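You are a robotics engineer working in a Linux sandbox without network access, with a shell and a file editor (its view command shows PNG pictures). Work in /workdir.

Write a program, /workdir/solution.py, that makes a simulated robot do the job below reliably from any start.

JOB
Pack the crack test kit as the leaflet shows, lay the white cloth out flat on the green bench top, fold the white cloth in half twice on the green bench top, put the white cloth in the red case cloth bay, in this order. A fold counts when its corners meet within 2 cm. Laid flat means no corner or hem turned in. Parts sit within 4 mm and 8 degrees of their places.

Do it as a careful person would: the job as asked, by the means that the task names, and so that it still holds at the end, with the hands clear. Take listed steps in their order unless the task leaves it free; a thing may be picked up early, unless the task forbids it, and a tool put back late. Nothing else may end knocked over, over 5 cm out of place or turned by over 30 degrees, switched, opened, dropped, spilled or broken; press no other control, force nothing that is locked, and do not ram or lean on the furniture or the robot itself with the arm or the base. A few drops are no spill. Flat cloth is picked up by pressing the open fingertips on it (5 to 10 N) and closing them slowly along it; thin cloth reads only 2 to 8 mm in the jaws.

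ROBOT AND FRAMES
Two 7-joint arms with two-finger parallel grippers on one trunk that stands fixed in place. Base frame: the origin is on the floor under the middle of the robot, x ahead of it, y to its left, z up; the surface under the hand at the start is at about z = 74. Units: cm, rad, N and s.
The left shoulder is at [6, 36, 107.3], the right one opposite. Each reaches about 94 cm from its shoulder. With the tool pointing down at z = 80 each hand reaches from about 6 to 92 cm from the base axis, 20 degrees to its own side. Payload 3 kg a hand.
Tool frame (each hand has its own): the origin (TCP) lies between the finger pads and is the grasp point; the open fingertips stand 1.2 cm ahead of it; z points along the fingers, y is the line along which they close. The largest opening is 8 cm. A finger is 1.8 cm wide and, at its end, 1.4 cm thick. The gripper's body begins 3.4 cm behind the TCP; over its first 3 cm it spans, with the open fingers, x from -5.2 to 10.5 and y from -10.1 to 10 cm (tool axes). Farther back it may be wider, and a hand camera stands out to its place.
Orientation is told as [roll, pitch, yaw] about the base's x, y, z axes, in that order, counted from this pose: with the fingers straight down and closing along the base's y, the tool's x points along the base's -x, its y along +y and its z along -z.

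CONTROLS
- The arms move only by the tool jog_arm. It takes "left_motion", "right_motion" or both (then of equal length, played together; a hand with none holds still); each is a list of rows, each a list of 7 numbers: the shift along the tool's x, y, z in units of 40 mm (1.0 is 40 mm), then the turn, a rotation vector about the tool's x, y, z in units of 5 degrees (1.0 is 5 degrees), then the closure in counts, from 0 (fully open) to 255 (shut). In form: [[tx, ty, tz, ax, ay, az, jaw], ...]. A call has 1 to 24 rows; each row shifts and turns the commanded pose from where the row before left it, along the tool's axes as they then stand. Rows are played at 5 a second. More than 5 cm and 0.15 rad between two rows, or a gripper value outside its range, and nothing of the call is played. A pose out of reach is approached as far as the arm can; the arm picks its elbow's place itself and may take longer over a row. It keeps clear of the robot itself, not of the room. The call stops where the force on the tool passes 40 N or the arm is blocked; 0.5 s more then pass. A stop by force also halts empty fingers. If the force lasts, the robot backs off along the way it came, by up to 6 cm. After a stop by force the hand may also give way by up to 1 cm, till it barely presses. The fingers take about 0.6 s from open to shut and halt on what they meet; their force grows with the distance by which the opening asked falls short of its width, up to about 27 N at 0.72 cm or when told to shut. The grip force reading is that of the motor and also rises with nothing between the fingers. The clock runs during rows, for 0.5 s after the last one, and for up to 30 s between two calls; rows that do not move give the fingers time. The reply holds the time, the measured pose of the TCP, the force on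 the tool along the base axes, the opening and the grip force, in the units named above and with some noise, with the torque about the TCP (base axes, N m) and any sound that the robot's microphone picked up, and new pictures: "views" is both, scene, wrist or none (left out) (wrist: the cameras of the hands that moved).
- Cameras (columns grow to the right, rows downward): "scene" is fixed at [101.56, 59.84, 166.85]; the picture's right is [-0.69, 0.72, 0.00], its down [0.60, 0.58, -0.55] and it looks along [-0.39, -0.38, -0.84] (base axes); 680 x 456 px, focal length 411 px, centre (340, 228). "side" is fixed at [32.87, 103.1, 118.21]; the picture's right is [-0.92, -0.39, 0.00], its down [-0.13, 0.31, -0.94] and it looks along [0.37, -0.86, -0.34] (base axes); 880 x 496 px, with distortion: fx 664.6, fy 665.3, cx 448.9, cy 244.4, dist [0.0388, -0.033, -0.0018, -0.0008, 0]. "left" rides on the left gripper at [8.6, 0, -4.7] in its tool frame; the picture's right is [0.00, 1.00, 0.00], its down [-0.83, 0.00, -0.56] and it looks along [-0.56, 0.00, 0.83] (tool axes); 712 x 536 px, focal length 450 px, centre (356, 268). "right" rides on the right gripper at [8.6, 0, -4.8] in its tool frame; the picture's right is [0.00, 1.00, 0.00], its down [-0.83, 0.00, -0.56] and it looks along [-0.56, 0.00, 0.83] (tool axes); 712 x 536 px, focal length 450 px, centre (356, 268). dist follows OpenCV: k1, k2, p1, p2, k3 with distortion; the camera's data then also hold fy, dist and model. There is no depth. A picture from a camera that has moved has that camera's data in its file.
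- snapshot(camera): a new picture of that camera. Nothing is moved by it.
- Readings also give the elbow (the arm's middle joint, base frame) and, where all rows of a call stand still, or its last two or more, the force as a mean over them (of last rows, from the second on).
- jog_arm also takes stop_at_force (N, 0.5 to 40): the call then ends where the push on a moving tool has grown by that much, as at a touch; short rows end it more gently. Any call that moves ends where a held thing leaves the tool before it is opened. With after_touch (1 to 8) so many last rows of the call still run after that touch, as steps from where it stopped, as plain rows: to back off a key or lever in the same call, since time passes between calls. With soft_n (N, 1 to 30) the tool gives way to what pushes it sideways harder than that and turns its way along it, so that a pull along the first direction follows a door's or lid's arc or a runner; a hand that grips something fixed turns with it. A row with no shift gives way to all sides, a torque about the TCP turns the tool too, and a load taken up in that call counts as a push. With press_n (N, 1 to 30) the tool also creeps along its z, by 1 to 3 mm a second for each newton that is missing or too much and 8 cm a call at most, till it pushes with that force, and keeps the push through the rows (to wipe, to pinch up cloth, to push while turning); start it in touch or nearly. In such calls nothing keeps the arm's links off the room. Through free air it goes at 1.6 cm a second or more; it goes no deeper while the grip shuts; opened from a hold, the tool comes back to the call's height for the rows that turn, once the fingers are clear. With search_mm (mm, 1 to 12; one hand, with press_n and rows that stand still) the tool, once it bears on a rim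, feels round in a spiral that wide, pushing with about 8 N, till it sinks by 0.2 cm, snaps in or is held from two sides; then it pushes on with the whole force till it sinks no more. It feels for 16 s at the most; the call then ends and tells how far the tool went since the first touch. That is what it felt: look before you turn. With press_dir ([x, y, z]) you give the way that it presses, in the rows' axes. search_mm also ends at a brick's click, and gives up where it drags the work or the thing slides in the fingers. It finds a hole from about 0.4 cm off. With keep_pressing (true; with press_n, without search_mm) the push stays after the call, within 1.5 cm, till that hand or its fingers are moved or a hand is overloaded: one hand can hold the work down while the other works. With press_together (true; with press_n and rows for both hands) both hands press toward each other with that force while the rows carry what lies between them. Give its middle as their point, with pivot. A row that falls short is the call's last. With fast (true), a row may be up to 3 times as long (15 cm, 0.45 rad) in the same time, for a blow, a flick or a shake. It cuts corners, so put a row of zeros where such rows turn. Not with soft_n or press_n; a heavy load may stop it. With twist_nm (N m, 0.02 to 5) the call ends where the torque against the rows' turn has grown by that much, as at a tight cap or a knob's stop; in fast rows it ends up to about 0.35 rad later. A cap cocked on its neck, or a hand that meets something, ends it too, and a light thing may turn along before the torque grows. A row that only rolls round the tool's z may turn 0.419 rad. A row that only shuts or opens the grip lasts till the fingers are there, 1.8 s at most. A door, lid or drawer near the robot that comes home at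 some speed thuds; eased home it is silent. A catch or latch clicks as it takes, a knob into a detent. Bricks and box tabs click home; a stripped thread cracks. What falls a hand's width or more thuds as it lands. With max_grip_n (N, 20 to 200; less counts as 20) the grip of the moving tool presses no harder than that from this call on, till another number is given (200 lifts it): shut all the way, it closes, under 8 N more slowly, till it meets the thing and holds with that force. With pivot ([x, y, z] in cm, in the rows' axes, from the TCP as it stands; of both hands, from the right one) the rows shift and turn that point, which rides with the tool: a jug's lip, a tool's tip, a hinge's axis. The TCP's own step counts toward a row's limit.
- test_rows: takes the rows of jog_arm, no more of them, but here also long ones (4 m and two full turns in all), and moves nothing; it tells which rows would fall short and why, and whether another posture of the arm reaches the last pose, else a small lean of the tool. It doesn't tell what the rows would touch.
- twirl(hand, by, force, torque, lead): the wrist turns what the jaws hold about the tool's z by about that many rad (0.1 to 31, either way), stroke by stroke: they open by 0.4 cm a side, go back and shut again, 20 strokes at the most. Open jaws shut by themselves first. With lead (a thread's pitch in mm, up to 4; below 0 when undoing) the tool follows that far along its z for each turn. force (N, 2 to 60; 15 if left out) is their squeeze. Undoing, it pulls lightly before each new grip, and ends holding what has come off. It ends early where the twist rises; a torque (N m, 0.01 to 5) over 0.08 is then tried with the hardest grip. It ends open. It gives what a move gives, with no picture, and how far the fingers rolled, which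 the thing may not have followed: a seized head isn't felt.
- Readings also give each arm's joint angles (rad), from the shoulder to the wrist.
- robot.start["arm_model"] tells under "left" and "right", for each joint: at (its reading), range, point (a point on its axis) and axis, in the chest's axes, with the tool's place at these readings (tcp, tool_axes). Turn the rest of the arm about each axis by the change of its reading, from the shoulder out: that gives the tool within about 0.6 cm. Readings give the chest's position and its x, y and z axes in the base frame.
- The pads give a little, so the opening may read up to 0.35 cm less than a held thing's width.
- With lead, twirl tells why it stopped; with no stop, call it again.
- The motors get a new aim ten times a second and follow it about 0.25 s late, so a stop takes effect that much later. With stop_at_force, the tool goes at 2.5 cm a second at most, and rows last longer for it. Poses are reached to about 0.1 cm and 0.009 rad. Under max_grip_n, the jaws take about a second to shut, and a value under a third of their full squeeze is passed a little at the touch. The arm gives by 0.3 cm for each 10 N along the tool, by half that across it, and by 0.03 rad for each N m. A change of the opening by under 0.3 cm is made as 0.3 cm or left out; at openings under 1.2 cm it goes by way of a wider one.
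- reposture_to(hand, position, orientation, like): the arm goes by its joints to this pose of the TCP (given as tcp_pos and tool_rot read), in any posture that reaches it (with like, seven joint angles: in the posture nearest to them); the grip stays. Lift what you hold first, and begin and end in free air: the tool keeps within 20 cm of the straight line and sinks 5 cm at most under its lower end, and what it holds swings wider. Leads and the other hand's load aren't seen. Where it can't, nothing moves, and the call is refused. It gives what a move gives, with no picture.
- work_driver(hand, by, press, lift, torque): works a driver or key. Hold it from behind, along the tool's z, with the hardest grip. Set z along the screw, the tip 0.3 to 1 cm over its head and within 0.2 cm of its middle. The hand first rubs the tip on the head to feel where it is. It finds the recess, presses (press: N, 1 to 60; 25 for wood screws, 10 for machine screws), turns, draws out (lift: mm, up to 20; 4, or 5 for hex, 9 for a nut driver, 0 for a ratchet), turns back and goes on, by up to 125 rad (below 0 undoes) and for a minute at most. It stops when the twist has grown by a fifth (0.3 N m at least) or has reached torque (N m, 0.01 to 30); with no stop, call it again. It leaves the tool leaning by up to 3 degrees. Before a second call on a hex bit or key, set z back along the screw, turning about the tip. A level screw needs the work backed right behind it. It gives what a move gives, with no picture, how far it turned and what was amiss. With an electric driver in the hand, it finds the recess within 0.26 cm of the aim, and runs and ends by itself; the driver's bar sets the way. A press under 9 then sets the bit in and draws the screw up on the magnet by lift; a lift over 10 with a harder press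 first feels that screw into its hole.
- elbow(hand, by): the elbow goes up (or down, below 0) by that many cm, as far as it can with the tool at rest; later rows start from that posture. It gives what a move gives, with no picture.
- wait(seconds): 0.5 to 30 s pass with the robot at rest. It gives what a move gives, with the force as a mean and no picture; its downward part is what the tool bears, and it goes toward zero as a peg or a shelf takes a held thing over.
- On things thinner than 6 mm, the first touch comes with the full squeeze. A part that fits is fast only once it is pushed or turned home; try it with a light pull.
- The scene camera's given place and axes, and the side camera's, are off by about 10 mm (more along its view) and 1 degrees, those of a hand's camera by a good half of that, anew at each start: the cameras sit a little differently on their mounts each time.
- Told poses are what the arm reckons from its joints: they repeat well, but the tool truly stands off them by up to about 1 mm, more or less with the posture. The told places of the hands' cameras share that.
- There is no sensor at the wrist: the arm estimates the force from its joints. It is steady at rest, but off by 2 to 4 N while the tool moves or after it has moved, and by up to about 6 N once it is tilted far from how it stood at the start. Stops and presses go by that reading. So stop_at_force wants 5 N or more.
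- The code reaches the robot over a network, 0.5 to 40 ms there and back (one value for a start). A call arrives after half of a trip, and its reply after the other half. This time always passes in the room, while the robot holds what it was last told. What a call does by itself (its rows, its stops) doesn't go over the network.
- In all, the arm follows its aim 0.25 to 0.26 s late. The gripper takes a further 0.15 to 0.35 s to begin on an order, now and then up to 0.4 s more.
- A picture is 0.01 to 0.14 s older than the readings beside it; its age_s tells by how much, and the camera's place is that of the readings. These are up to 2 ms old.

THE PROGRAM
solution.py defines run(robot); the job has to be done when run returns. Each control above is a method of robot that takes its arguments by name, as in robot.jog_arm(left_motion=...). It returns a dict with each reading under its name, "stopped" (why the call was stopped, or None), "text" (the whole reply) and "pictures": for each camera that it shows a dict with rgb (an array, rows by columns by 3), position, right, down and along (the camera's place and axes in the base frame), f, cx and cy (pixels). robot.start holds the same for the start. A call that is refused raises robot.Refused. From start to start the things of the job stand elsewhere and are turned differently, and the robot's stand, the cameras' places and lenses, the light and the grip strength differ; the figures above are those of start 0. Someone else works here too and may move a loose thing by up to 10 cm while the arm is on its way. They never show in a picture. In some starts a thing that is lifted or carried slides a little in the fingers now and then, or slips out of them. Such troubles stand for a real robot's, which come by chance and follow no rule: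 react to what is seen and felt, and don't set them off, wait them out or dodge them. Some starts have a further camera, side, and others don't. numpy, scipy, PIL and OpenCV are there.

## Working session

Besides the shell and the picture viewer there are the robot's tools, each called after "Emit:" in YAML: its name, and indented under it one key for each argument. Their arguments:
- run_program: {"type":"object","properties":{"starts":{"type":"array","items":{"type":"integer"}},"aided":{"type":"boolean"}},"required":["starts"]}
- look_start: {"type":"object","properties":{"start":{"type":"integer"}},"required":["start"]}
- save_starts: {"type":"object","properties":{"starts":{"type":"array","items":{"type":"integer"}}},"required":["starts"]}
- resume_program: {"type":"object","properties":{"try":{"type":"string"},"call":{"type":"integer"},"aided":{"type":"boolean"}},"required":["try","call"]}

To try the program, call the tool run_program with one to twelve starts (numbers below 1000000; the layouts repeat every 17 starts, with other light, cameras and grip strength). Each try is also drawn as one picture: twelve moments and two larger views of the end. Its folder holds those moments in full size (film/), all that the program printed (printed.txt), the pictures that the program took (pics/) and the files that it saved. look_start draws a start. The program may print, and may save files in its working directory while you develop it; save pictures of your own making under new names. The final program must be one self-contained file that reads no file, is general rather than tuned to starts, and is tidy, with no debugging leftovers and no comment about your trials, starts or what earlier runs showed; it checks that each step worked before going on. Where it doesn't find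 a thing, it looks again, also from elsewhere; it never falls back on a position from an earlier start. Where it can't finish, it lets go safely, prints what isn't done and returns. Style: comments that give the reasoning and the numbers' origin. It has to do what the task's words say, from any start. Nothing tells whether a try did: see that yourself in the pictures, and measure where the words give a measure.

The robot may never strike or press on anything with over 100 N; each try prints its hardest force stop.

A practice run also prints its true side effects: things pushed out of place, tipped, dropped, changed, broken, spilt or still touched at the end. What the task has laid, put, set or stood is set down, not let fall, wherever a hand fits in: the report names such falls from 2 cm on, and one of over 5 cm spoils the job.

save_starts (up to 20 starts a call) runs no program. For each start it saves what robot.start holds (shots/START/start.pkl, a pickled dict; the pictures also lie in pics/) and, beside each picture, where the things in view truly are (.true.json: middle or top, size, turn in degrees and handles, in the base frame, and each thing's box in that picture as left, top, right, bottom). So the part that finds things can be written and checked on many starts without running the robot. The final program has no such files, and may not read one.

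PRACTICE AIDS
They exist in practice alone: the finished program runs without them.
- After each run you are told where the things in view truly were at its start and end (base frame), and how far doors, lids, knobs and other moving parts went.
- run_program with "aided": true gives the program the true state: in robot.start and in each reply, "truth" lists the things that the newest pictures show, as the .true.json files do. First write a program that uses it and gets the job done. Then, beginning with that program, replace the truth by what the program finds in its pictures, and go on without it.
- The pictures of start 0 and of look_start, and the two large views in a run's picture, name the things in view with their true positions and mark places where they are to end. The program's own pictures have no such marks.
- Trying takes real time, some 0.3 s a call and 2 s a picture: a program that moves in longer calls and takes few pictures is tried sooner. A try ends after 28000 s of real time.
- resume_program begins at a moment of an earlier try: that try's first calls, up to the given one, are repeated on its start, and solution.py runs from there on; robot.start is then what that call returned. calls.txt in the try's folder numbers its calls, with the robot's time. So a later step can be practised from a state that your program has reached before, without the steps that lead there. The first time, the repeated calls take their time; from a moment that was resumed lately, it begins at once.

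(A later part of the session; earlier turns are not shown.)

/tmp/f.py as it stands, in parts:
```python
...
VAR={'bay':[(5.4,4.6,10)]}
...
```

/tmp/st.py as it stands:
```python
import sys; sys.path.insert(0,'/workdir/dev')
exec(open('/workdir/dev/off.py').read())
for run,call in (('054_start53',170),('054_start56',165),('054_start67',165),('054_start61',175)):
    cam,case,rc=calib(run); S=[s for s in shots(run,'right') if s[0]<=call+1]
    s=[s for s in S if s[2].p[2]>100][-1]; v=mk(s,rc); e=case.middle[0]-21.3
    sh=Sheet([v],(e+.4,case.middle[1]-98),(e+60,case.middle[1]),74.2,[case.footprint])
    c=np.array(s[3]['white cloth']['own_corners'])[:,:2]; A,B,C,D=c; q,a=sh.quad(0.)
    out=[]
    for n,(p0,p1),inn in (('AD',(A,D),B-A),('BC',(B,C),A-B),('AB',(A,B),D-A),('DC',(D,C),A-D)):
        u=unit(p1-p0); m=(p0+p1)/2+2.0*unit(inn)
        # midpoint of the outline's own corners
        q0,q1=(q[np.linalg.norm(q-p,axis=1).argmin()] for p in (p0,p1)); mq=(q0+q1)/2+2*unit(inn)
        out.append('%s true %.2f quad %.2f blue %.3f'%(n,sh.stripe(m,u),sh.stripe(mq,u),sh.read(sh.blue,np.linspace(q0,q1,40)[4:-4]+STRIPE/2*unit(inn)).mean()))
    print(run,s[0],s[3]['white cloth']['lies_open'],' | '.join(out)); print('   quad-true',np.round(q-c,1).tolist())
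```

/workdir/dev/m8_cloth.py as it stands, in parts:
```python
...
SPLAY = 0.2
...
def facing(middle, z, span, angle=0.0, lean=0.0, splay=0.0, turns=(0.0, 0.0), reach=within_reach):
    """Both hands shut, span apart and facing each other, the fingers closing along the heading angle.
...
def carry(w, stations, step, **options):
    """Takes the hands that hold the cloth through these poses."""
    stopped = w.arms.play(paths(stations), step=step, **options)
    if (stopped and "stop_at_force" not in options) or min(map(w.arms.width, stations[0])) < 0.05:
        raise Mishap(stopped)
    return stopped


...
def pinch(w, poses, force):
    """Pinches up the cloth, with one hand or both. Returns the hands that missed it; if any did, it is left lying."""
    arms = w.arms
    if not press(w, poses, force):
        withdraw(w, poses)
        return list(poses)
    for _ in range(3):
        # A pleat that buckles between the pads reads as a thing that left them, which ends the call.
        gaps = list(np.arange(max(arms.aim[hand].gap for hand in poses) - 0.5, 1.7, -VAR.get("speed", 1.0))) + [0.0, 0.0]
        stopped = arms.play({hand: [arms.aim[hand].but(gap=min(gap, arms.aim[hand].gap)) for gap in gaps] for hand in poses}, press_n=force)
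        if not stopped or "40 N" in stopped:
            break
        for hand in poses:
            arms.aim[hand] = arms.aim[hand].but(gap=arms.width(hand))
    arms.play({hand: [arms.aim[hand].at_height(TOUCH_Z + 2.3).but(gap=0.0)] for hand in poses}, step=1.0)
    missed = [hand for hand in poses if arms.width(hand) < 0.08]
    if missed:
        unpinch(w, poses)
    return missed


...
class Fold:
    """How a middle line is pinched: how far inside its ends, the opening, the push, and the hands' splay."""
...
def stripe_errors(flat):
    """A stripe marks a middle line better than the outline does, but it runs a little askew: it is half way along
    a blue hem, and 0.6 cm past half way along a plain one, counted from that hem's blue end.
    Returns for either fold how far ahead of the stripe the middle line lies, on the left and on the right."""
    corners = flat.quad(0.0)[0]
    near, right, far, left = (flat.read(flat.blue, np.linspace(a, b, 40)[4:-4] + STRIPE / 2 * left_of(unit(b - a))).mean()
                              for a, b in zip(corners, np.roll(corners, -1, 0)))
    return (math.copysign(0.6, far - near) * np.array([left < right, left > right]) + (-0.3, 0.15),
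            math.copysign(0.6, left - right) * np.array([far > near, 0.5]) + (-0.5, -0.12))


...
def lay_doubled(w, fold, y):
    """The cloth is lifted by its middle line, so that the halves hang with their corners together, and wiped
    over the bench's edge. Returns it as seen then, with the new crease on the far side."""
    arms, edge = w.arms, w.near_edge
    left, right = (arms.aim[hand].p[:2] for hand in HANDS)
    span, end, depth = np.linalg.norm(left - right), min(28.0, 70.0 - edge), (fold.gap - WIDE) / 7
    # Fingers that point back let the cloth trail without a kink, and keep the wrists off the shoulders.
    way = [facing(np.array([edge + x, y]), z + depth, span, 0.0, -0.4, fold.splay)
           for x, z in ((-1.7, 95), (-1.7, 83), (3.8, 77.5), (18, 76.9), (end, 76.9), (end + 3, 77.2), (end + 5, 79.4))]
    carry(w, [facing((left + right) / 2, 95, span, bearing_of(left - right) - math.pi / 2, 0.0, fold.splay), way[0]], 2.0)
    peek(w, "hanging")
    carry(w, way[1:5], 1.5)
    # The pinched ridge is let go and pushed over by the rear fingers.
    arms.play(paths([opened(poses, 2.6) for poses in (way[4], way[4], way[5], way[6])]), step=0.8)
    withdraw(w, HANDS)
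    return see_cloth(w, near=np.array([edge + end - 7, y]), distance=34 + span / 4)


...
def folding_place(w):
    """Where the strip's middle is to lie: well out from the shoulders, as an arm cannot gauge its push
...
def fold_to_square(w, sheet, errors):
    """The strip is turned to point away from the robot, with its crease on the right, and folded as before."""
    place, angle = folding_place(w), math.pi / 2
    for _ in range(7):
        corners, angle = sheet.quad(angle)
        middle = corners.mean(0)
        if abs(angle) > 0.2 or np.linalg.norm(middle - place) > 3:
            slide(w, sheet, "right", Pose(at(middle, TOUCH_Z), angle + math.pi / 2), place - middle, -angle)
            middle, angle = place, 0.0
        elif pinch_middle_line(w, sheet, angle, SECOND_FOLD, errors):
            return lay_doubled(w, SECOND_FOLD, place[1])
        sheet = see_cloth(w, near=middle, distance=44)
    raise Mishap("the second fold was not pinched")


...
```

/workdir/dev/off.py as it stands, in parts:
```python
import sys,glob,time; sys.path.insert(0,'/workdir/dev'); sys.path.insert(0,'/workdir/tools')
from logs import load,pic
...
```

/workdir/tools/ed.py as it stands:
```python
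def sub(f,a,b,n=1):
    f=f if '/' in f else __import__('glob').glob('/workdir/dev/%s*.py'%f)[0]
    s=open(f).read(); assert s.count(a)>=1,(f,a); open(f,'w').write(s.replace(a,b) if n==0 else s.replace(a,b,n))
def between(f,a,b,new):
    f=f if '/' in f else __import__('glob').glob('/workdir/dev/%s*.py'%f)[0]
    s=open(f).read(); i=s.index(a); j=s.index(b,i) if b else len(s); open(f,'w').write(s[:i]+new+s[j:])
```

```bash
cd /workdir && python tools/st.py 062 | head -120
```

```text
119 h8.5 packed
     w 0.23 0.25  180 hanging   A-D (-1.4  0.6  1.3) B-C (-1.3  1.1  0.0)  187 strip     A-D ( 1.3  0.6  0.1) B-C (-0.4  1.1  0.3)
  197 restored   A(19.0 -0.3) D(18.4  0.9) C(-19.3 -0.5) B(-18.2 -0.0) 38.3
  201 before    A-D ( 0.6 -1.2  0.0) B-C ( 1.1  0.5  0.3) len 37.2 37.7     w 0.47 0.42  210 lift6      A(12.5 -0.3) D(12.6  0.3) C(-13.2 -0.2) B(-12.0  0.3) 25.8
  213 lift8.5    A(10.2 -0.2) D(10.3  0.3) C(-10.8 -0.3) B(-9.6  0.2) 21.1
  215 lowered    A(11.0 -1.1) D(11.2 -0.5) C(-11.6  0.7) B(-10.5  1.0) 22.8
  221 restored   A(14.6 -1.2) D(14.9 -0.9) C(-15.2  0.9) B(-14.2  1.2) 30.2
  225 before    A-D (-0.2 -0.3  0.2) B-C ( 1.0  0.3  0.5) len 29.0 30.2     w 0.68 0.36  235 lift6      A(10.4 -1.3) D(10.4 -0.8) C(-10.9  0.9) B(-9.9  1.2) 21.3
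  238 lift8.5    A( 8.3 -1.2) D( 8.3 -0.7) C(-8.9  0.8) B(-7.9  1.2) 17.3
  241 lift11     A( 6.1 -1.4) D( 5.9 -1.1) C(-6.6  1.0) B(-5.5  1.4) 12.9

  243 hanging    A(-0.3  0.3) D(-0.3 -1.9) C(-0.7  0.1) B( 1.5  1.4) 4.1
  250 square     A(-0.2 -0.3) D(-0.3 -2.4) C(-0.6  0.8) B( 1.0  2.0) 4.6
  268 bay pinch  A(-0.1 -0.1) D(-0.5 -2.3) C(-0.6  0.6) B( 1.1  1.8) 4.4     w 0.36 4.20 10  271 bay landed A(-0.5  0.6) D(-0.4 -2.1) C(-0.3  0.2) B( 1.3  1.3) 3.8
  277 bay        A(-0.5  0.6) D(-0.4 -2.1) C(-0.3  0.2) B( 1.3  1.3) 3.8
120 h6.0 packed
     w 0.22 0.24  187 hanging   A-D (-0.2  0.2  0.7) B-C (-0.4  0.5 -0.2)  194 strip     A-D ( 0.2  0.1  0.1) B-C (-0.5  0.5  0.2)
  204 restored   A(18.6  0.3) D(18.6  0.5) C(-18.9 -0.6) B(-18.4 -0.1) 37.5
  208 before    A-D ( 0.0 -0.2  0.1) B-C ( 0.5  0.5  0.2) len 37.0 37.5     w 0.40 0.32  218 lift6      A(12.4  0.4) D(12.3  0.6) C(-12.8 -0.8) B(-12.0 -0.2) 25.2
  220 lowered    A(12.7  0.7) D(12.6  0.6) C(-12.9 -0.9) B(-12.2 -0.4) 25.7
  226 restored   A(13.8 -0.6) D(12.5 -0.4) C(-11.5  0.7) B(-14.8  0.1) 28.5
  230 before    A-D ( 1.2 -0.2  0.0) B-C (-3.2 -0.6  0.0) len 28.5 24.1     w 0.40 0.46  240 lift6      A( 9.8 -0.5) D( 8.4 -0.2) C(-7.5  0.7) B(-10.7  0.1) 20.5
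  243 lift8.5    A( 7.2 -0.5) D( 5.8 -0.3) C(-4.8  0.4) B(-8.3  0.4) 15.5
  246 lift11     A( 4.1  0.1) D( 3.5 -0.2) C(-1.1 -0.6) B(-6.6  0.7) 10.7

  248 hanging    A(-1.8  0.0) D(-2.3 -0.7) C( 4.5  0.2) B(-0.4  0.4) 7.0
  255 square     A(-1.5 -0.2) D(-1.9 -1.3) C( 4.6  1.4) B(-1.3  0.2) 7.0
  274 bay pinch  A(-1.4 -0.2) D(-1.7 -1.5) C( 4.1  2.1) B(-1.0 -0.3) 6.8     w 1.16 5.40 16  277 bay landed A(-1.6  0.2) D(-1.8 -1.2) C( 3.9  2.0) B(-0.6 -0.9) 6.5
  283 bay        A(-1.6  0.2) D(-1.8 -1.3) C( 3.9  2.0) B(-0.7 -0.9) 6.6
121 h6.0 packed
     w 0.24 0.24  185 hanging   A-D (-0.7  0.6  1.0) B-C (-0.8  0.9  0.0)  192 strip     A-D ( 0.7  0.4  0.0) B-C (-0.3  0.9  0.3)
  202 restored   A(18.9  0.0) D(18.5  0.7) C(-19.1 -0.6) B(-18.2 -0.2) 38.0
  206 before    A-D ( 0.4 -0.7  0.0) B-C ( 0.9  0.4  0.3) len 37.1 37.6     w 0.38 0.38  216 lift6      A(13.5  1.1) D(13.2  1.4) C(-13.8 -1.5) B(-13.0 -1.0) 27.3
  218 lowered    A(14.1  1.8) D(14.0  2.1) C(-14.5 -2.1) B(-13.7 -1.8) 28.9
  224 restored   A(16.7  1.3) D(16.6  1.5) C(-16.9 -1.6) B(-16.3 -1.2) 33.7
  228 before    A-D ( 0.1 -0.2  0.1) B-C ( 0.6  0.4  0.3) len 33.1 33.6     w 0.45 0.35  238 lift6      A(12.9  1.3) D(12.7  1.5) C(-13.2 -1.6) B(-12.4 -1.1) 26.3
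  241 lift8.5    A(10.9  1.2) D(10.7  1.4) C(-11.2 -1.5) B(-10.4 -1.0) 22.3
  244 lift11     A( 7.6  1.1) D( 7.4  1.2) C(-7.9 -1.4) B(-7.1 -0.9) 15.7

  246 hanging    A( 0.3  1.0) D( 0.2  0.8) C(-0.8 -1.5) B( 0.2 -0.3) 3.1
  253 square     A( 1.0  1.4) D( 0.7  0.9) C(-0.9 -1.5) B(-0.7 -0.9) 3.5
  271 bay pinch  A( 0.9  1.5) D( 0.6  0.9) C(-0.8 -1.5) B(-0.7 -0.9) 3.4     w 0.35 4.20 10  274 bay landed A( 0.1  1.4) D( 0.6  0.9) C(-0.5 -1.5) B(-0.3 -0.9) 3.0
  280 bay        A( 0.1  1.4) D( 0.6  0.9) C(-0.5 -1.5) B(-0.3 -0.9) 3.0
122 h6.0 packed
     w 0.25 0.25  182 hanging   A-D (-0.1  0.5  1.2) B-C (-0.2  0.9  0.0)  189 strip     A-D ( 1.3  0.7  0.0) B-C (-0.5  1.1  0.3)
  199 restored   A(19.1 -0.3) D(18.3  0.8) C(-19.2 -0.5) B(-18.1  0.1) 38.3
  205 before    A-D ( 0.8 -1.2  0.0) B-C ( 1.1  0.6  0.2) len 37.2 37.5     w 0.40 0.34  215 lift6      A(13.3 -1.7) D(12.8 -0.5) C(-13.8  0.8) B(-12.3  1.3) 27.2
  217 lowered    A(13.9 -1.7) D(13.4 -0.5) C(-14.4  0.9) B(-12.9  1.3) 28.4
  223 restored   A(16.5 -0.6) D(15.1  0.2) C(-16.5  0.1) B(-15.2  0.4) 33.0
  227 before    A-D ( 1.4 -0.8  0.0) B-C ( 1.3  0.3  0.2) len 31.7 31.6     w 0.63 0.38  237 lift6      A(12.3 -0.6) D(11.1  0.2) C(-12.3  0.0) B(-11.1  0.4) 24.6
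  240 lift8.5    A(10.2 -0.5) D( 8.9  0.2) C(-10.2 -0.1) B(-9.0  0.3) 20.4
  243 lift11     A( 7.7 -0.2) D( 6.2  0.2) C(-7.6 -0.1) B(-6.3  0.2) 15.3

  245 hanging    A(-0.6  0.7) D(-0.4 -0.1) C(-0.4 -0.6) B( 1.5  0.0) 3.3
  252 square     A(-0.2  0.9) D(-0.1 -0.4) C(-0.6 -1.0) B( 0.8  0.3) 2.0
  270 bay pinch  A(-0.2  1.0) D(-0.4 -0.3) C(-0.6 -0.8) B( 1.2  0.1) 2.1     w 0.44 5.40 16  273 bay landed A(-1.0  1.1) D(-0.3 -0.0) C(-0.2 -0.9) B( 1.5 -0.1) 2.9
  279 bay        A(-1.0  1.1) D(-0.3 -0.1) C(-0.2 -0.9) B( 1.4 -0.1) 2.8
123 h6.0 packed
     w 0.24 0.25  217 hanging   A-D (-1.3  0.8  1.1) B-C (-0.1  0.9 -0.2)  224 strip     A-D ( 1.1  0.9  0.0) B-C (-0.4  1.1  0.2)
  234 restored   A(19.0  0.5) D(18.0  1.6) C(-19.1 -1.4) B(-17.9 -0.8) 38.1
  238 before    A-D ( 1.0 -1.1  0.0) B-C ( 1.2  0.6  0.2) len 36.9 37.2     w 0.41 0.68  248 lift6      A(12.6  0.3) D(12.6  0.7) C(-13.2 -0.8) B(-12.1 -0.2) 25.9
  250 lowered    A(12.6 -0.1) D(12.5  0.3) C(-13.2 -0.4) B(-11.9  0.2) 25.8
  256 restored   A(13.5 -1.3) D(13.3 -1.0) C(-13.4  1.2) B(-13.6  1.1) 27.2
  260 before    A-D ( 0.2 -0.3  0.1) B-C (-0.2 -0.1  0.2) len 27.2 26.8     w 0.65 0.34  270 lift6      A( 8.5  1.1) D( 9.2  0.3) C(-8.5 -0.5) B(-9.3 -0.9) 18.5
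  273 lift8.5    A( 7.8  1.7) D( 7.0  0.8) C(-7.0 -1.1) B(-7.9 -1.5) 16.2
  276 lift11     A( 7.2  2.3) D( 3.9  1.1) C(-5.1 -1.6) B(-6.0 -1.9) 14.5

  278 hanging    A( 6.0  4.8) D( 2.8  2.4) C(-5.2 -4.3) B(-3.5 -3.0) 15.3
  285 square     A( 6.3  4.8) D( 3.6  3.1) C(-5.6 -4.5) B(-4.3 -3.3) 15.1
  304 bay pinch  A( 7.2  2.0) D( 4.4  1.4) C(-6.5 -1.9) B(-4.9 -1.4) 14.2     w 0.23 4.20 16  317 bay pinch  A( 7.0  2.6) D( 4.0  1.7) C(-6.4 -2.4) B(-4.5 -1.8) 14.3     w 0.31 5.40 16  320 bay landed A( 6.0  1.4) D( 2.6  1.3) C(-6.6 -2.4) B(-2.1 -0.5) 13.3
  326 dropped    A( 6.1  1.4) D( 2.6  1.3) C(-6.6 -2.4) B(-2.1 -0.5) 13.4
  337 dropped    A( 6.3  2.0) D( 2.7  1.9) C(-6.5 -3.0) B(-2.4 -1.0) 13.8
  348 dropped    A( 6.0  2.0) D( 2.5  1.8) C(-6.8 -3.0) B(-1.8 -0.9) 13.7
124 h8.5 packed
     w 0.23 0.23  204 hanging   A-D (-0.5  0.5  0.8) B-C (-0.3  0.9 -0.2)  211 strip     A-D ( 0.9  0.6 -0.2) B-C (-0.5  1.0  0.2)
  221 restored   A(19.0 -0.3) D(18.4  0.6) C(-19.2 -0.4) B(-18.3  0.1) 38.2
  225 before    A-D ( 0.6 -0.9 -0.2) B-C ( 0.9  0.5  0.3) len 37.3 37.6     w 0.67 0.61  234 lift6      A(12.7 -0.3) D(12.2  0.3) C(-13.0 -0.2) B(-11.9  0.3) 25.7
  237 lift8.5    A(10.3 -0.3) D( 9.8  0.2) C(-10.7 -0.2) B(-9.5  0.2) 21.0
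  239 lowered    A(10.7  0.5) D(10.4  0.7) C(-11.2 -0.8) B(-10.0 -0.2) 21.9
  245 restored   A(10.0  1.8) D( 9.8  1.9) C(-10.5 -2.1) B(-9.4 -1.6) 20.9
  249 before    A-D ( 0.2 -0.1  0.1) B-C ( 1.1  0.5  0.3) len 19.7 20.7     w 0.75 0.70  259 lift6      A( 3.5  1.5) D( 3.1  1.2) C(-2.7 -1.1) B(-4.0 -1.6) 8.5
  262 lift8.5    A( 3.0  1.1) D( 2.4  0.7) C(-1.9 -0.3) B(-3.6 -1.4) 9.1
  265 lift11     A( 2.2  0.5) D( 0.3 -0.8) C(-0.1  0.8) B(-2.3 -0.5) 9.4

  267 hanging    A(-3.9  0.2) D(-3.9 -1.5) C( 2.5  1.2) B( 5.5  0.1) 9.7
  274 square     A(-4.5 -0.5) D(-4.3 -1.0) C( 3.3  1.0) B( 5.5  0.5) 10.0
  292 bay pinch  A(-4.2 -0.8) D(-4.0 -1.4) C( 3.3  1.2) B( 5.1  1.0) 9.5     w 0.20 4.20 16  316 bay pinch  A(-3.8 -1.8) D(-3.3 -2.3) C( 2.8  1.9) B( 4.2  2.2) 8.9     w 0.67 5.40 16  319 bay landed A(-3.4 -1.7) D(-1.8 -2.8) C( 2.1  1.9) B( 3.2  2.6) 7.9
  325 bay        A(-3.4 -1.7) D(-1.9 -2.8) C( 2.1  1.9) B( 3.2  2.6) 7.9
125 h8.5 packed
     w 0.24 0.24  177 hanging   A-D (-0.1  0.8  0.8) B-C (-0.6  1.0 -0.4)  184 strip     A-D ( 0.6  0.6  0.0) B-C (-0.6  1.0  0.3)
  193 restored   A(18.9  0.2) D(18.3  0.8) C(-19.1 -0.9) B(-18.1 -0.3) 38.0
  197 before    A-D ( 0.6 -0.6  0.0) B-C ( 1.0  0.6  0.3) len 37.0 37.4     w 0.42 0.33  206 lift6      A(12.7  0.1) D(12.2  0.6) C(-13.0 -0.7) B(-11.8  0.0) 25.7
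  209 lift8.5    A(10.4  0.1) D(10.0  0.5) C(-10.9 -0.6) B(-9.7  0.0) 21.3
  211 lowered    A(10.3  0.8) D(10.0  1.0) C(-10.8 -1.2) B(-9.6 -0.7) 21.2
  217 restored   A(10.2  0.2) D( 9.9  0.2) C(-10.8 -0.3) B(-9.3 -0.0) 21.0
  221 before    A-D ( 0.3 -0.1  0.0) B-C ( 1.5  0.3  0.3) len 19.5 20.7     w 0.48 0.42  231 lift6      A( 5.7 -0.6) D( 5.4 -0.4) C(-6.6  1.0) B(-4.4 -0.0) 12.4
  234 lift8.5    A( 5.0 -1.0) D( 4.8 -0.8) C(-5.8  1.3) B(-4.2  0.4) 11.0
  237 lift11     A( 3.7 -1.2) D( 3.4 -1.0) C(-3.4  1.0) B(-3.6  1.3) 10.5

  239 hanging    A(-3.7 -0.9) D(-3.7 -1.1) C(-0.5  0.2) B( 7.8  2.0) 11.8
  246 square     A(-3.1 -1.2) D(-3.3 -1.4) C(-0.6  0.6) B( 7.1  2.0) 10.9
  264 bay pinch  A(-3.1 -1.1) D(-3.3 -1.5) C(-0.8  0.5) B( 7.2  2.1) 11.1     w 0.39 5.40 10  267 bay landed A(-3.8 -1.2) D(-2.1 -1.6) C( 0.6  0.5) B( 5.4  2.5) 9.9
  273 bay        A(-3.8 -1.2) D(-2.1 -1.6) C( 0.7  0.5) B( 5.2  2.5) 9.7
126 h6.0 packed
     w 0.23 0.23  212 hanging   A-D (-0.2  0.6  0.8) B-C (-0.5  1.0  0.0)  219 strip     A-D ( 0.4  0.4  0.0) B-C (-0.2  0.9  0.3)
  229 restored   A(18.8  0.0) D(18.4  0.4) C(-19.2 -0.4) B(-18.2  0.0) 38.0
  233 before    A-D ( 0.4 -0.4  0.0) B-C ( 1.0  0.4  0.2) len 37.0 37.6     w 0.40 0.36  243 lift6      A(12.5 -0.0) D(12.2  0.2) C(-13.1 -0.3) B(-11.7  0.2) 25.6
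  245 lowered    A(12.4  0.0) D(12.2  0.1) C(-13.0 -0.2) B(-11.6  0.1) 25.4
  251 restored   A(12.3 -0.9) D(12.1 -0.8) C(-11.6  1.1) B(-12.7  0.5) 25.0
  255 before    A-D ( 0.2 -0.1  0.0) B-C (-1.1 -0.6  0.2) len 25.0 23.8     w 0.62 0.39  265 lift6      A( 6.2  0.2) D( 5.7 -0.6) C(-5.1  0.5) B(-7.0 -0.2) 13.3
  268 lift8.5    A( 4.5  0.9) D( 2.3 -1.0) C(-2.5  0.3) B(-4.5 -0.3) 9.5
  271 lift11     A( 3.5  1.3) D( 1.7 -0.7) C(-1.1 -0.2) B(-4.0 -0.5) 9.4

  273 hanging    A( 3.8  2.1) D( 1.8 -0.3) C(-2.0 -0.5) B(-3.6 -1.4) 8.2
  280 square     A( 5.0  2.9) D( 3.0  1.1) C(-2.3 -1.0) B(-5.6 -3.0) 12.1
  299 bay pinch  A( 5.4  2.0) D( 3.2  0.7) C(-2.6 -0.7) B(-6.1 -2.1) 12.2     w 0.21 4.20 16  312 bay pinch  A( 5.5  1.4) D( 3.3  0.4) C(-2.6 -0.4) B(-6.1 -1.5) 12.0     w 0.30 4.20 10  336 bay pinch  A( 5.0  2.5) D( 3.1  1.0) C(-2.5 -1.0) B(-5.6 -2.6) 11.8     w 0.36 5.40 10  339 bay landed A( 0.9  1.6) D( 0.9  0.5) C( 0.2 -0.6) B(-2.1 -1.6) 4.4
  345 dropped    A( 1.0  1.6) D( 0.8  0.5) C( 0.3 -0.6) B(-2.1 -1.7) 4.5
  356 bay        A( 1.7  1.7) D( 1.5  0.6) C( 0.7 -0.4) B(-4.1 -2.0) 6.9
127 h11.0 packe
     w 0.23 0.29  205 hanging   A-D (-0.9  0.4  1.0) B-C (-0.7  0.8 -0.3)  212 strip     A-D ( 0.6  0.2  0.1) B-C (-0.4  0.7  0.2)
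```

```bash
cd /workdir && cat > /tmp/e1.py <<'EOF'
import sys; sys.path.insert(0,'/workdir/tools')
from ed import *
sub('m8','''    way = [facing(np.array([edge + x, y]), z + depth, span, 0.0, -0.4, fold.splay)
           for x, z in ((-1.7, 95), (-1.7, 83), (3.8, 77.5), (18, 76.9), (end, 76.9), (end + 3, 77.2), (end + 5, 79.4))]
''','''    middle = [(3.8, 77.5, -0.4), (10, 77.2, -0.4), (18, 76.9, -0.4)]
    if fold.splay and VAR["lean"]:
        middle = [(3.8, 78.5, -0.5), (11, 79.7, -0.85), (18.5, 79.7, -0.85)]
    way = [facing(np.array([edge + x, y]), z + depth, span, 0.0, lean, fold.splay)
           for x, z, lean in [(-1.7, 95, -0.4), (-1.7, 83, -0.4)] + middle + [(end, 76.9, -0.4), (end + 3, 77.2, -0.4), (end + 5, 79.4, -0.4)]]
''')
sub('m8','carry(w, way[1:5], 1.5)','carry(w, way[1:6], 1.5)')
sub('m8','(way[4], way[4], way[5], way[6])','(way[5], way[5], way[6], way[7])')
sub('m8','''            math.copysign(0.6, left - right) * np.array([far > near, 0.5]) + (-0.5, -0.12))''',
'''            math.copysign(0.6, left - right) * np.array([far > near, 0.5]) + (-0.7, -0.12) if VAR["flip"] else
            math.copysign(0.6, right - left) * np.array([0.5, far > near]) + (0.0, 0.5))''')
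sub('m8','place, angle = folding_place(w), math.pi / 2','''place, angle = folding_place(w), math.pi / 2 * (1 if VAR["flip"] else -1)
    SECOND_FOLD = Fold((1.9, 1.7) if VAR["flip"] else (1.7, 1.9), 7.85, 17, SPLAY)''')
sub('m8','-VAR.get("speed", 1.0))','-(0.6 if force > 16 else 1.0))')
EOF
python /tmp/e1.py && cat /tmp/f.py | head -80; cat dev/m1_motion.py
```

```text
# dry run of the cloth steps with a fake robot that only integrates rows
__name__='x'
exec(open('/workdir/dev/o5.py').read())
import pickle
VAR={'bay':[(5.4,4.6,10)]}
def peek(*a): pass
def both_layers(*a): return True
def note(*a): pass
def note_cloth(t): pass
class Fake:
    def __init__(s):
        s.P={'left':(np.array([36.,52,110]),TOOL_DOWN.copy(),8.),'right':(np.array([36.,-52,110]),TOOL_DOWN.copy(),8.)}; s.n=0; s.start=s.rep(); s.worst=[]
    def rep(s):
        r={'stopped':None,'text':''}
        for h,(p,R,g) in s.P.items():
            r.update({h+'_tcp_pos':p,h+'_tool_rot':Rotation.from_matrix(R@TOOL_DOWN).as_euler('xyz'),h+'_width':max(g,.4),h+'_grip_force':20 if g<.1 else 0,h+'_wrist_force':[0,0,0],h+'_joint angles':[0]*7})
        return r
    def test_rows(s,**k): return {'text':''}
    def jog_arm(s,**k):
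        for h in HANDS:
            rows=k.get(h+'_motion',[]); assert len(rows)<=24
            for r in rows:
                p,R,g=s.P[h]; assert np.linalg.norm(r[:3])*4<=5 and np.linalg.norm(r[3:6])*5/57.3<=.15,r
                s.P[h]=(p+R@np.array(r[:3])*4,R@Rotation.from_rotvec(np.array(r[3:6])*5,degrees=True).as_matrix(),8-r[6]*8/255)
            s.n+=len(rows)/ (2 if len([x for x in k if 'motion' in x])==2 else 1)
        return s.rep()
def rect(c,a,d,wd):
    s=Sheet.__new__(Sheet); s.low=np.array([20.,-80]); g=lattice(np.arange(700),np.arange(1300)).reshape(700,1300,2)*CELL+s.low
    l=np.abs((g-c)@turn_z(a)[:2,:2]); s.mask=(l[...,0]<d/2)&(l[...,1]<wd/2); s.area=s.mask.sum()*.01; s.found=s.whole=True; s.light=s.mask*1.; s.blue=s.mask*0.
    contour = max(cv2.findContours(s.mask.astype(np.uint8), cv2.RETR_EXTERNAL, cv2.CHAIN_APPROX_NONE)[0], key=len); s.outline=s.low+CELL*contour[:,0,::-1]; s.middle=np.array(c,float); s.depth=CELL*ndimage.distance_transform_edt(s.mask); return s
class Near:
    def edge(s,*a): return 0.
    def stripe(s,*a): return 0.
close_up=lambda *a:Near()
_play=Arms.play
import traceback
def play(self,paths,*a,**k):
    who=[f.name for f in traceback.extract_stack() if f.name not in ('<module>','play','move','carry','travel','go','park','set_gap')]
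    steps=self._steps(paths,2.0,.13)
    for h in paths:
        P=Postures(h,[q[h] for q in steps]); sp=P.spare.min(); cl=P.clearance(W.obstacles()).min()
        if sp<0 or cl<.3: print('   !!',h,who[-2:],'spare %.1f clear %.1f'%(sp,cl))
    return _play(self,paths,*a,**k)
Arms.play=play
for n in eval(sys.argv[1]):
    w,T=fake(n); W=w; w.robot=Fake(); w.arms=Arms(w.robot); e,cy=w.near_edge,w.case.middle[1]
    for k in KINDS: w.parts[k.name]=w.home(k)
    class V:
        def project(s,p): return p
        def read(s,p,c): return np.zeros(3)
    w.look=lambda h:V()
    lx,y=laying_place(w,(math.pi/4,0)); fp,fa=folding_place(w),0.; R=turn_z(fa)[:2,:2]
    print(n,'case',w.case.middle,'line',lx,y-cy,'place',fp-(e,cy))
    Q=[rect((e+22,y),.1,33,37),rect((e+22,y),.1,34,37),rect((e+22,y),0,37,37),rect((e+20,cy-45),0,18.5,37),rect(fp,fa,37,18.5),rect((e+20,fp[1]),fa,18.5,18.5),rect(w.case.xy((-8.5,-38)),1.55,18.5,18.5)]
    def see_cloth(w,hand='right',near=None,distance=50):
        w.look_at(hand,Q[0].middle,distance,0.); return Q.pop(0) if len(Q)>1 else Q[0]
    def see_in_bay(w): return rect(w.case.xy(Case.BAY),1.55,18.5,18.5)
    def slide_whole(*a): print('slide',a[2:]); Q.insert(0,rect(a[1].middle+a[2],.1+a[3],33,37))
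    s=lay_flat(w); a,b=stripe_errors(s); s=fold_to_strip(w,s,a); s=fold_to_square(w,s,b); put_in_bay(w,s); print('  rows',w.robot.n); drop_over_bench(w)
import math
from dataclasses import dataclass, replace

import cv2
import numpy as np
from scipy import ndimage
from scipy.optimize import least_squares
from scipy.spatial.transform import Rotation

BENCH_Z = 74.0
HANDS = ("left", "right")
OTHER = {"left": "right", "right": "left"}
SHOULDER = {"left": np.array([6.0, 36.0, 107.3]), "right": np.array([6.0, -36.0, 107.3])}
TOOL_DOWN = np.diag([-1.0, 1.0, -1.0])
UP = np.array([0.0, 0.0, 1.0])
FINGERTIP = 1.2
FELL_SHORT = "the arm fell short"


class Unfinished(Exception):
    """A step cannot be completed."""


def unit(v):
    v = np.asarray(v, float)
    return v / np.maximum(np.linalg.norm(v, axis=-1, keepdims=True), 1e-9)


def heading(angle):
    return np.array([math.cos(angle), math.sin(angle)])


def wrap(angle, period=2 * math.pi):
    return (angle + period / 2) % period - period / 2


def at(xy, z):
    return np.array([xy[0], xy[1], z], float)


def turn_z(angle):
    c, s = math.cos(angle), math.sin(angle)
    return np.array([[c, -s, 0.0], [s, c, 0.0], [0.0, 0.0, 1.0]])


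@dataclass(frozen=True)
class Pose:
    """A tool pose: place of the TCP, heading, forward tilt of the fingers, sideways roll, opening."""
    p: np.ndarray
    yaw: float = 0.0
    tilt: float = 0.0
    roll: float = 0.0
    gap: float = 8.0

    @property
    def axes(self):
        angles = np.stack(np.broadcast_arrays(self.roll, -self.tilt, self.yaw), -1)
        return Rotation.from_euler("xyz", angles).as_matrix() @ TOOL_DOWN

    def but(self, **changes):
        return replace(self, **changes)

    def moved(self, by):
        return replace(self, p=self.p + by)

    def at_height(self, z):
        return replace(self, p=at(self.p, z))

    def toward(self, other, share):
        return Pose(*(a + (b - a) * share for a, b in zip(
            (self.p, self.yaw, self.tilt, self.roll, self.gap),
            (other.p, other.yaw, other.tilt, other.roll, other.gap))))


class Arms:
    def __init__(self, robot):
        self.robot = robot
        self.reply = robot.start
        self.aim = {}
        for hand in HANDS:
            self.aim[hand] = Pose(np.zeros(3))
            gap = 0.0 if self.reply[hand + "_grip_force"] > 5 else min(8.0, self.width(hand) + 0.02)
            self.aim[hand] = self.measured(hand).but(gap=gap)

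    def width(self, hand):
        return self.reply[hand + "_width"]

    def force(self, hand):
        return np.array(self.reply.get(hand + "_mean force", self.reply[hand + "_wrist_force"]), float)

    def measured(self, hand):
        roll, pitch, yaw = self.reply[hand + "_tool_rot"]
        aim = self.aim[hand]
        return Pose(np.array(self.reply[hand + "_tcp_pos"], float), aim.yaw + wrap(yaw - aim.yaw), -pitch, roll, aim.gap)

    def _steps(self, paths, step, turn):
        now = {hand: self.aim[hand] for hand in paths}
        steps = []
        for goals in zip(*paths.values()):
            goals = dict(zip(paths, goals))
            count = 1
            for hand, goal in goals.items():
                a = now[hand]
                angle = math.hypot(abs(goal.yaw - a.yaw) + abs(goal.roll - a.roll), goal.tilt - a.tilt)
                count = max(count, math.ceil(np.linalg.norm(goal.p - a.p) / step - 1e-6), math.ceil(angle / turn))
            steps += [{hand: now[hand].toward(goals[hand], i / count) for hand in goals} for i in range(1, count + 1)]
            now = goals
        return steps

    def _rows(self, hand, steps):
        rows, before = [], self.aim[hand]
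        for poses in steps:
            pose, axes = poses[hand], before.axes
            turn = Rotation.from_matrix(axes.T @ pose.axes).as_rotvec(degrees=True)
            closure = min(255.0, max(0.0, 255 * (1 - pose.gap / 8)))
            rows.append([float(v) for v in (*(axes.T @ (pose.p - before.p) / 4), *(turn / 5), closure)])
            before = pose
        return rows

    def _follow(self, hand, now):
        """Where the arm fell short or crept, later rows count from where it is. Errors under 0.25 cm
        and 0.013 rad are only the joints' friction, and the command itself is still the aim."""
        aim = self.aim[hand]
        if np.linalg.norm(aim.p - now.p) > 0.25:
            aim = aim.but(p=now.p)
        if Rotation.from_matrix(aim.axes.T @ now.axes).magnitude() > 0.013:
            aim = now.but(p=aim.p)
        self.aim[hand] = aim

    def play(self, paths, step=4.0, turn=0.13, **options):
        """Moves the hands through their lists of poses, in step. Returns why it stopped, or None."""
        steps = self._steps(paths, step, turn)
        for first in range(0, len(steps), 24):
            chunk = steps[first:first + 24]
            lines = {hand: [self.aim[hand]] + [poses[hand] for poses in chunk] for hand in paths}
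            self.reply = self.robot.jog_arm(**{hand + "_motion": self._rows(hand, chunk) for hand in paths}, **options)
            stopped = self.reply["stopped"]
            if "press_n" not in options and any(np.linalg.norm(self.measured(hand).p - line[-1].p) > 2.0 for hand, line in lines.items()):
                stopped = stopped or FELL_SHORT
            for hand, line in lines.items():
                self.aim[hand] = line[-1]
                now = self.measured(hand)
                if stopped:
                    fine = [a.toward(b, s) for a, b in zip(line, line[1:]) for s in np.linspace(0, 1, 11)]
                    self.aim[hand] = min(fine, key=lambda q: np.linalg.norm(q.p - now.p) + 5 * abs(q.yaw - now.yaw) + 5 * abs(q.tilt - now.tilt))
                self._follow(hand, now)
            if stopped:
                return stopped
        return None

    def would_reach(self, paths):
        steps = self._steps(paths, 400.0, 10.0)
        return "fall short" not in self.robot.test_rows(**{hand + "_motion": self._rows(hand, steps) for hand in paths})["text"]

    def twist(self, hand):
        """How far the upper arm has rolled from elbow up, or the forearm beyond the 0.7 rad that sideways leans need.
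        The arm lets both drift to keep other joints off their ends."""
        joints = self.reply[hand + "_joint angles"]
        return max(abs(joints[2]), abs(joints[4]) - 0.7)

    def reposture(self, hand, pose, like):
        try:
            self.reply = self.robot.reposture_to(hand=hand, position=pose.p.tolist(), orientation=[pose.roll, -pose.tilt, pose.yaw], like=like)
        except self.robot.Refused:
            return
        self.aim[hand] = pose.but(gap=self.aim[hand].gap)
        self._follow(hand, self.measured(hand))

    def move(self, hand, *poses, **options):
        return self.play({hand: list(poses)}, **options)

    def set_gap(self, hand, gap, **options):
        self.aim[hand] = self.aim[hand].but(gap=gap)
        return self.move(hand, self.aim[hand], **options)
```

```bash
cd /workdir && sed -i "s/^VAR={'bay':\[(5.4,4.6,10)\]}/VAR={'bay':[(5.4,4.6,10)],'flip':0,'lean':1}/" /tmp/f.py && cp /tmp/f.py dev/dry.py && time python /tmp/f.py "(2,3,8,11,14,15)"
```

```text
2 case [55.5 30. ] line 34.0 -48.0 place [ 22.5 -38. ]
  rows 909.0
3 case [50.5 20. ] line 34.8 -43.0 place [ 26.8 -38. ]
   !! right ['lay_flat', 'spread'] spare -0.3 clear 2.7
  rows 908.0
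8 case [65.5 35. ] line 31.0 -53.0 place [ 22.5 -38. ]
slide (array([-4.,  2.]), 0.0)
   !! left ['spread', 'unpinch'] spare -0.0 clear 2.4
  rows 907.0
11 case [60.5 20. ] line 34.0 -43.0 place [ 22.5 -43. ]
slide (array([-4., -2.]), 0.0)
   !! left ['spread', 'unpinch'] spare 0.3 clear -0.1
   !! left ['fold_to_square', 'lay_doubled'] spare -0.5 clear 2.2
   !! left ['lay_doubled', 'withdraw'] spare -0.3 clear 3.9
  rows 926.0
14 case [45.5 35. ] line 39.8 -43.0 place [ 31.8 -38. ]
   !! right ['see_cloth', 'look_at'] spare -0.8 clear 17.4
   !! left ['put_in_bay'] spare -1.8 clear 1.6
  rows 887.0
15 case [55.5 40. ] line 34.0 -54.0 place [ 22.5 -38. ]
  rows 895.0
real	0m54.489s
user	0m53.503s
sys	0m0.940s
```

```bash
cd /workdir && grep -n "find_in_fingers" runs/062_start128/notes.txt | cut -c1-260; echo; cat runs/06[12]_start*/notes.txt runs/054_start*/notes.txt | grep "find_in_fingers" | python -c "
import sys,re,ast,numpy as np
for l in sys.stdin:
    m=re.findall(r'(\w[\w ]*?)\[([-\d., ]+)\]( ?y[-\d.]+)?( up\[[^\]]*\])?',l.split('find_in_fingers')[1])
    sup=float(l.strip().rstrip(')').split()[-1])
    a=[np.array(eval('['+x[1]+']')) for x in m if x[0].strip()!='up']
    if len(a)>=2 and (sup<0.6 or np.linalg.norm(a[0]-a[1])>0.5): print(l.strip()[:230])
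"
```

```text
22:[35 80s] find_in_fingers (blue can[61.4, 10.75, 76.99] 0.10 False) -> (blue can[61.35, 10.8, 76.97] 0.93)
24:[37 84s] find_in_fingers (blue can[72.58, 45.58, 81.01] 0.15 False) -> (blue can[72.54, 45.58, 80.96] 0.99)
30:[51 104s] find_in_fingers (red can[79.84, 11.92, 76.89] 0.10 False) -> (red can[79.82, 11.85, 76.88] 1.00)
32:[53 108s] find_in_fingers (red can[72.49, 36.08, 81.03] 0.15 False) -> (red can[72.47, 36.06, 81.02] 0.96)
41:[81 139s] find_in_fingers (white can[71.19, 11.11, 76.95] 0.10 False) -> (white can[71.25, 11.22, 76.94] 0.93)
43:[83 141s] find_in_fingers (white can[72.5, 26.53, 80.94] 0.15 False) -> (white can[72.51, 26.53, 80.94] 0.96)
49:[100 163s] find_in_fingers (torch[88.2, 2.08, 76.97] 0.10 False) -> (torch[88.55, 1.89, 76.99] 1.00)
51:[102 167s] find_in_fingers (torch[64.71, 23.73, 79.52] 0.15 False) -> (torch[64.73, 23.71, 79.5] 0.91)
57:[117 188s] find_in_fingers (magnifier[67.54, 3.57, 77.0] 0.10 False) -> (magnifier[67.5, 3.62, 77.09] 1.00)
59:[119 191s] find_in_fingers (magnifier[58.47, 23.61, 79.51] 0.15 False) -> (magnifier[58.52, 23.59, 79.48] 0.86)
65:[134 210s] find_in_fingers (brush[48.61, 10.01, 76.98]y2.93 0.10 False) -> (brush[48.73, 10.03, 76.9]y2.93 0.45)
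67:[136 213s] find_in_fingers (brush[49.65, 23.58, 79.52]y-3.14 0.15 False) -> (brush[50.07, 23.59, 75.62]y-3.14 up[0.26, -0.01, 0.97] 0.53)
68:[138 215s] find_in_fingers (brush[49.73, 23.62, 79.58]y-3.14 up[0.26, -0.01, 0.97] 0.15 False) -> (brush[49.69, 23.63, 79.6]y-3.13 up[0.26, -0.01, 0.97] 0.46)

[137 235s] find_in_fingers (brush[49.74, 23.87, 79.38]y-0.00 0.15 False) -> (brush[50.01, 23.83, 78.78]y-0.06 up[-0.08, -0.05, 1.0] 0.58)
[146 240s] find_in_fingers (brush[44.88, 13.5, 79.28]y3.13 0.15 False) -> (brush[44.86, 13.5, 79.31]y3.13 0.56)
[148 231s] find_in_fingers (brush[39.67, 8.65, 79.36]y0.01 0.15 False) -> (brush[39.71, 8.63, 79.32]y0.00 0.41)
[135 234s] find_in_fingers (brush[44.75, 23.74, 79.38]y-3.14 0.15 False) -> (brush[44.73, 23.67, 79.44]y3.13 0.57)
[99 171s] find_in_fingers (magnifier[77.78, -2.34, 76.99] 0.10 False) -> (magnifier[77.5, -2.34, 75.16] up[0.09, -0.03, 1.0] 0.86)
[136 218s] find_in_fingers (brush[54.85, 23.43, 79.37]y-3.14 0.15 False) -> (brush[54.83, 23.4, 79.4]y3.14 0.45)
[48 99s] find_in_fingers (red can[36.73, -11.3, 76.95] 0.10 False) -> (red can[36.75, -11.3, 74.84] 0.97)
[118 195s] find_in_fingers (brush[75.17, -3.5, 76.94]y1.87 0.10 False) -> (brush[75.05, -3.5, 76.87]y1.87 0.57)
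[130 206s] find_in_fingers (brush[49.38, -16.31, 77.0]y0.45 0.10 False) -> (brush[49.43, -16.28, 76.96]y0.44 0.36)
[132 209s] find_in_fingers (brush[39.95, 8.74, 79.37]y-0.00 0.15 False) -> (brush[39.99, 8.74, 79.33]y-0.01 0.39)
[98 174s] find_in_fingers (magnifier[53.71, 28.6, 79.39] 0.15 False) -> (magnifier[53.74, 28.6, 79.38] 0.56)
[33 78s] find_in_fingers (blue can[72.61, 40.45, 81.02] 0.15 False) -> (blue can[72.58, 40.48, 80.52] 0.97)
[68 128s] find_in_fingers (white can[79.11, -1.28, 76.82] 0.10 False) -> (white can[79.19, -1.25, 74.59] 0.88)
[139 226s] find_in_fingers (brush[49.61, 18.45, 79.34]y-3.14 0.15 False) -> (brush[49.65, 18.55, 78.22]y-3.10 0.48)
[141 228s] find_in_fingers (brush[49.71, 18.42, 79.38]y3.14 0.15 False) -> (brush[50.3, 18.62, 79.3]y3.10 up[-0.22, -0.0, 0.98] 0.45)
[116 206s] find_in_fingers (brush[49.84, 23.63, 79.41]y0.00 0.15 False) -> (brush[49.82, 23.39, 78.42]y-0.07 0.33)
[118 208s] find_in_fingers (brush[49.72, 23.56, 79.36]y-0.00 0.15 False) -> (brush[49.75, 23.54, 79.22]y-0.01 0.30)
[127 204s] find_in_fingers (brush[40.36, -16.18, 76.97]y1.03 0.10 False) -> (brush[40.39, -16.28, 76.88]y1.03 0.56)
[129 209s] find_in_fingers (brush[45.0, 13.39, 79.49]y3.13 0.15 False) -> (brush[44.99, 13.39, 79.51]y3.13 0.52)
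[125 203s] find_in_fingers (brush[44.66, 18.57, 79.38]y3.14 0.15 False) -> (brush[44.63, 18.57, 79.42]y3.14 0.53)
[125 199s] find_in_fingers (brush[39.61, 8.69, 79.39]y-0.00 0.15 False) -> (brush[39.6, 8.7, 79.41]y0.00 0.57)
[102 179s] find_in_fingers (magnifier[53.66, 18.58, 79.42] 0.15 False) -> (magnifier[53.94, 18.33, 78.95] 0.76)
[157 236s] find_in_fingers (brush[52.86, -4.51, 76.96]y1.05 0.10 False) -> (brush[52.92, -4.47, 76.93]y1.05 0.57)
[159 240s] find_in_fingers (brush[44.76, 18.65, 79.44]y-0.00 0.15 False) -> (brush[44.75, 18.65, 79.46]y0.00 0.48)
[100 176s] find_in_fingers (magnifier[38.25, 14.77, 77.05] 0.10 False) -> (magnifier[37.87, 14.83, 77.62] up[0.01, 0.08, 1.0] 0.83)
[102 180s] find_in_fingers (magnifier[53.36, 23.16, 79.41] up[0.09, 0.03, 1.0] 0.15 False) -> (magnifier[53.35, 23.18, 79.46] up[0.1, 0.03, 0.99] 0.59)
[103 176s] find_in_fingers (magnifier[58.54, 23.55, 79.44] up[-0.04, 0.01, 1.0] 0.15 False) -> (magnifier[58.58, 23.54, 79.4] up[-0.04, 0.01, 1.0] 0.57)
[119 200s] find_in_fingers (brush[49.78, 23.65, 79.43]y0.00 0.15 False) -> (brush[49.75, 23.65, 79.46]y-0.00 0.52)
[150 274s] find_in_fingers (brush[45.8, 2.73, 76.98]y0.99 0.10 False) -> (brush[45.94, 2.61, 76.93]y1.00 0.50)
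[152 277s] find_in_fingers (brush[44.97, 13.65, 79.46]y0.00 0.15 False) -> (brush[44.97, 13.63, 79.47]y-0.00 0.48)
[33 79s] find_in_fingers (blue can[77.55, 45.67, 80.91] 0.15 False) -> (blue can[77.52, 45.93, 80.24] 0.96)
[120 201s] find_in_fingers (brush[50.55, 0.34, 77.0]y2.09 0.10 False) -> (brush[50.56, 0.4, 76.96]y2.11 0.43)
[122 204s] find_in_fingers (brush[54.72, 23.93, 79.26]y3.14 0.15 False) -> (brush[55.09, 24.03, 76.44]y-3.10 up[0.12, 0.0, 0.99] 0.70)
[124 206s] find_in_fingers (brush[54.66, 23.76, 79.3]y-3.14 up[0.13, -0.0, 0.99] 0.15 False) -> (brush[54.61, 23.73, 79.32]y3.10 up[0.13, -0.01, 0.99] 0.58)
[134 210s] find_in_fingers (brush[48.61, 10.01, 76.98]y2.93 0.10 False) -> (brush[48.73, 10.03, 76.9]y2.93 0.45)
[136 213s] find_in_fingers (brush[49.65, 23.58, 79.52]y-3.14 0.15 False) -> (brush[50.07, 23.59, 75.62]y-3.14 up[0.26, -0.01, 0.97] 0.53)
[138 215s] find_in_fingers (brush[49.73, 23.62, 79.58]y-3.14 up[0.26, -0.01, 0.97] 0.15 False) -> (brush[49.69, 23.63, 79.6]y-3.13 up[0.26, -0.01, 0.97] 0.46)
[123 205s] find_in_fingers (brush[35.91, 2.94, 76.94]y2.39 0.10 False) -> (brush[36.13, 2.98, 76.88]y2.39 0.56)
[125 208s] find_in_fingers (brush[39.96, 13.7, 79.42]y3.14 0.15 False) -> (brush[39.94, 13.62, 79.48]y3.12 0.54)
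[133 210s] find_in_fingers (brush[75.27, -3.76, 77.0]y1.87 0.10 False) -> (brush[75.15, -3.7, 76.93]y1.88 0.48)
[135 215s] find_in_fingers (brush[60.39, -12.04, 76.92]y0.01 0.15 False) -> (brush[60.4, -12.04, 76.92]y0.01 0.48)
[150 236s] find_in_fingers (brush[60.48, -12.08, 76.92]y0.00 0.10 False) -> (brush[60.48, -12.16, 76.8]y0.00 0.48)
[152 240s] find_in_fingers (brush[49.58, 8.38, 79.47]y0.00 0.15 False) -> (brush[49.57, 8.39, 79.36]y0.01 0.44)
[116 200s] find_in_fingers (brush[49.6, 23.48, 79.65]y-0.00 0.15 False) -> (brush[49.61, 23.43, 78.58]y-0.01 0.30)
[118 201s] find_in_fingers (brush[49.63, 23.68, 79.25]y-0.00 0.15 False) -> (brush[49.63, 23.7, 79.13]y0.00 0.26)
[125 207s] find_in_fingers (brush[40.12, -16.0, 76.97]y1.03 0.10 False) -> (brush[39.98, -15.98, 76.85]y1.04 0.56)
[167 280s] find_in_fingers (brush[40.15, -11.24, 76.97]y2.27 0.10 False) -> (brush[40.12, -11.45, 76.86]y2.28 0.52)
[126 219s] find_in_fingers (brush[44.47, 18.49, 79.37]y3.13 0.15 False) -> (brush[44.44, 18.49, 79.4]y3.13 0.59)
[157 279s] find_in_fingers (brush[39.52, 8.56, 79.4]y0.01 0.15 False) -> (brush[39.5, 8.57, 79.42]y0.01 0.58)
[123 200s] find_in_fingers (brush[44.74, 23.77, 79.27]y3.14 0.15 False) -> (brush[44.72, 23.75, 79.31]y3.13 0.53)
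[66 126s] find_in_fingers (white can[77.48, 26.45, 80.84] 0.15 False) -> (white can[77.42, 26.36, 80.2] 0.87)
[119 199s] find_in_fingers (brush[54.69, 23.68, 79.4]y3.14 0.15 False) -> (brush[54.67, 23.69, 79.43]y3.14 0.55)
[127 210s] find_in_fingers (brush[35.72, 2.73, 77.03]y2.39 0.10 False) -> (brush[35.7, 2.58, 76.98]y2.40 0.52)
[129 213s] find_in_fingers (brush[39.51, 13.6, 79.31]y3.14 0.15 False) -> (brush[39.46, 13.52, 79.4]y3.12 0.50)
[50 100s] find_in_fingers (red can[72.74, 20.85, 80.99] 0.15 False) -> (red can[72.78, 20.79, 80.39] 0.97)
[134 226s] find_in_fingers (brush[67.67, -6.77, 77.05]y1.92 0.10 False) -> (brush[67.71, -6.85, 76.95]y1.92 0.52)
[136 230s] find_in_fingers (brush[49.84, 8.44, 79.37]y-3.14 0.15 False) -> (brush[49.82, 8.36, 79.43]y3.12 0.48)
[119 193s] find_in_fingers (brush[73.04, 8.65, 76.95]y2.51 0.10 False) -> (brush[72.99, 8.72, 76.83]y2.51 0.50)
[121 197s] find_in_fingers (brush[49.64, 18.6, 79.36]y-3.14 0.15 False) -> (brush[49.69, 18.6, 79.41]y-3.14 0.48)
```

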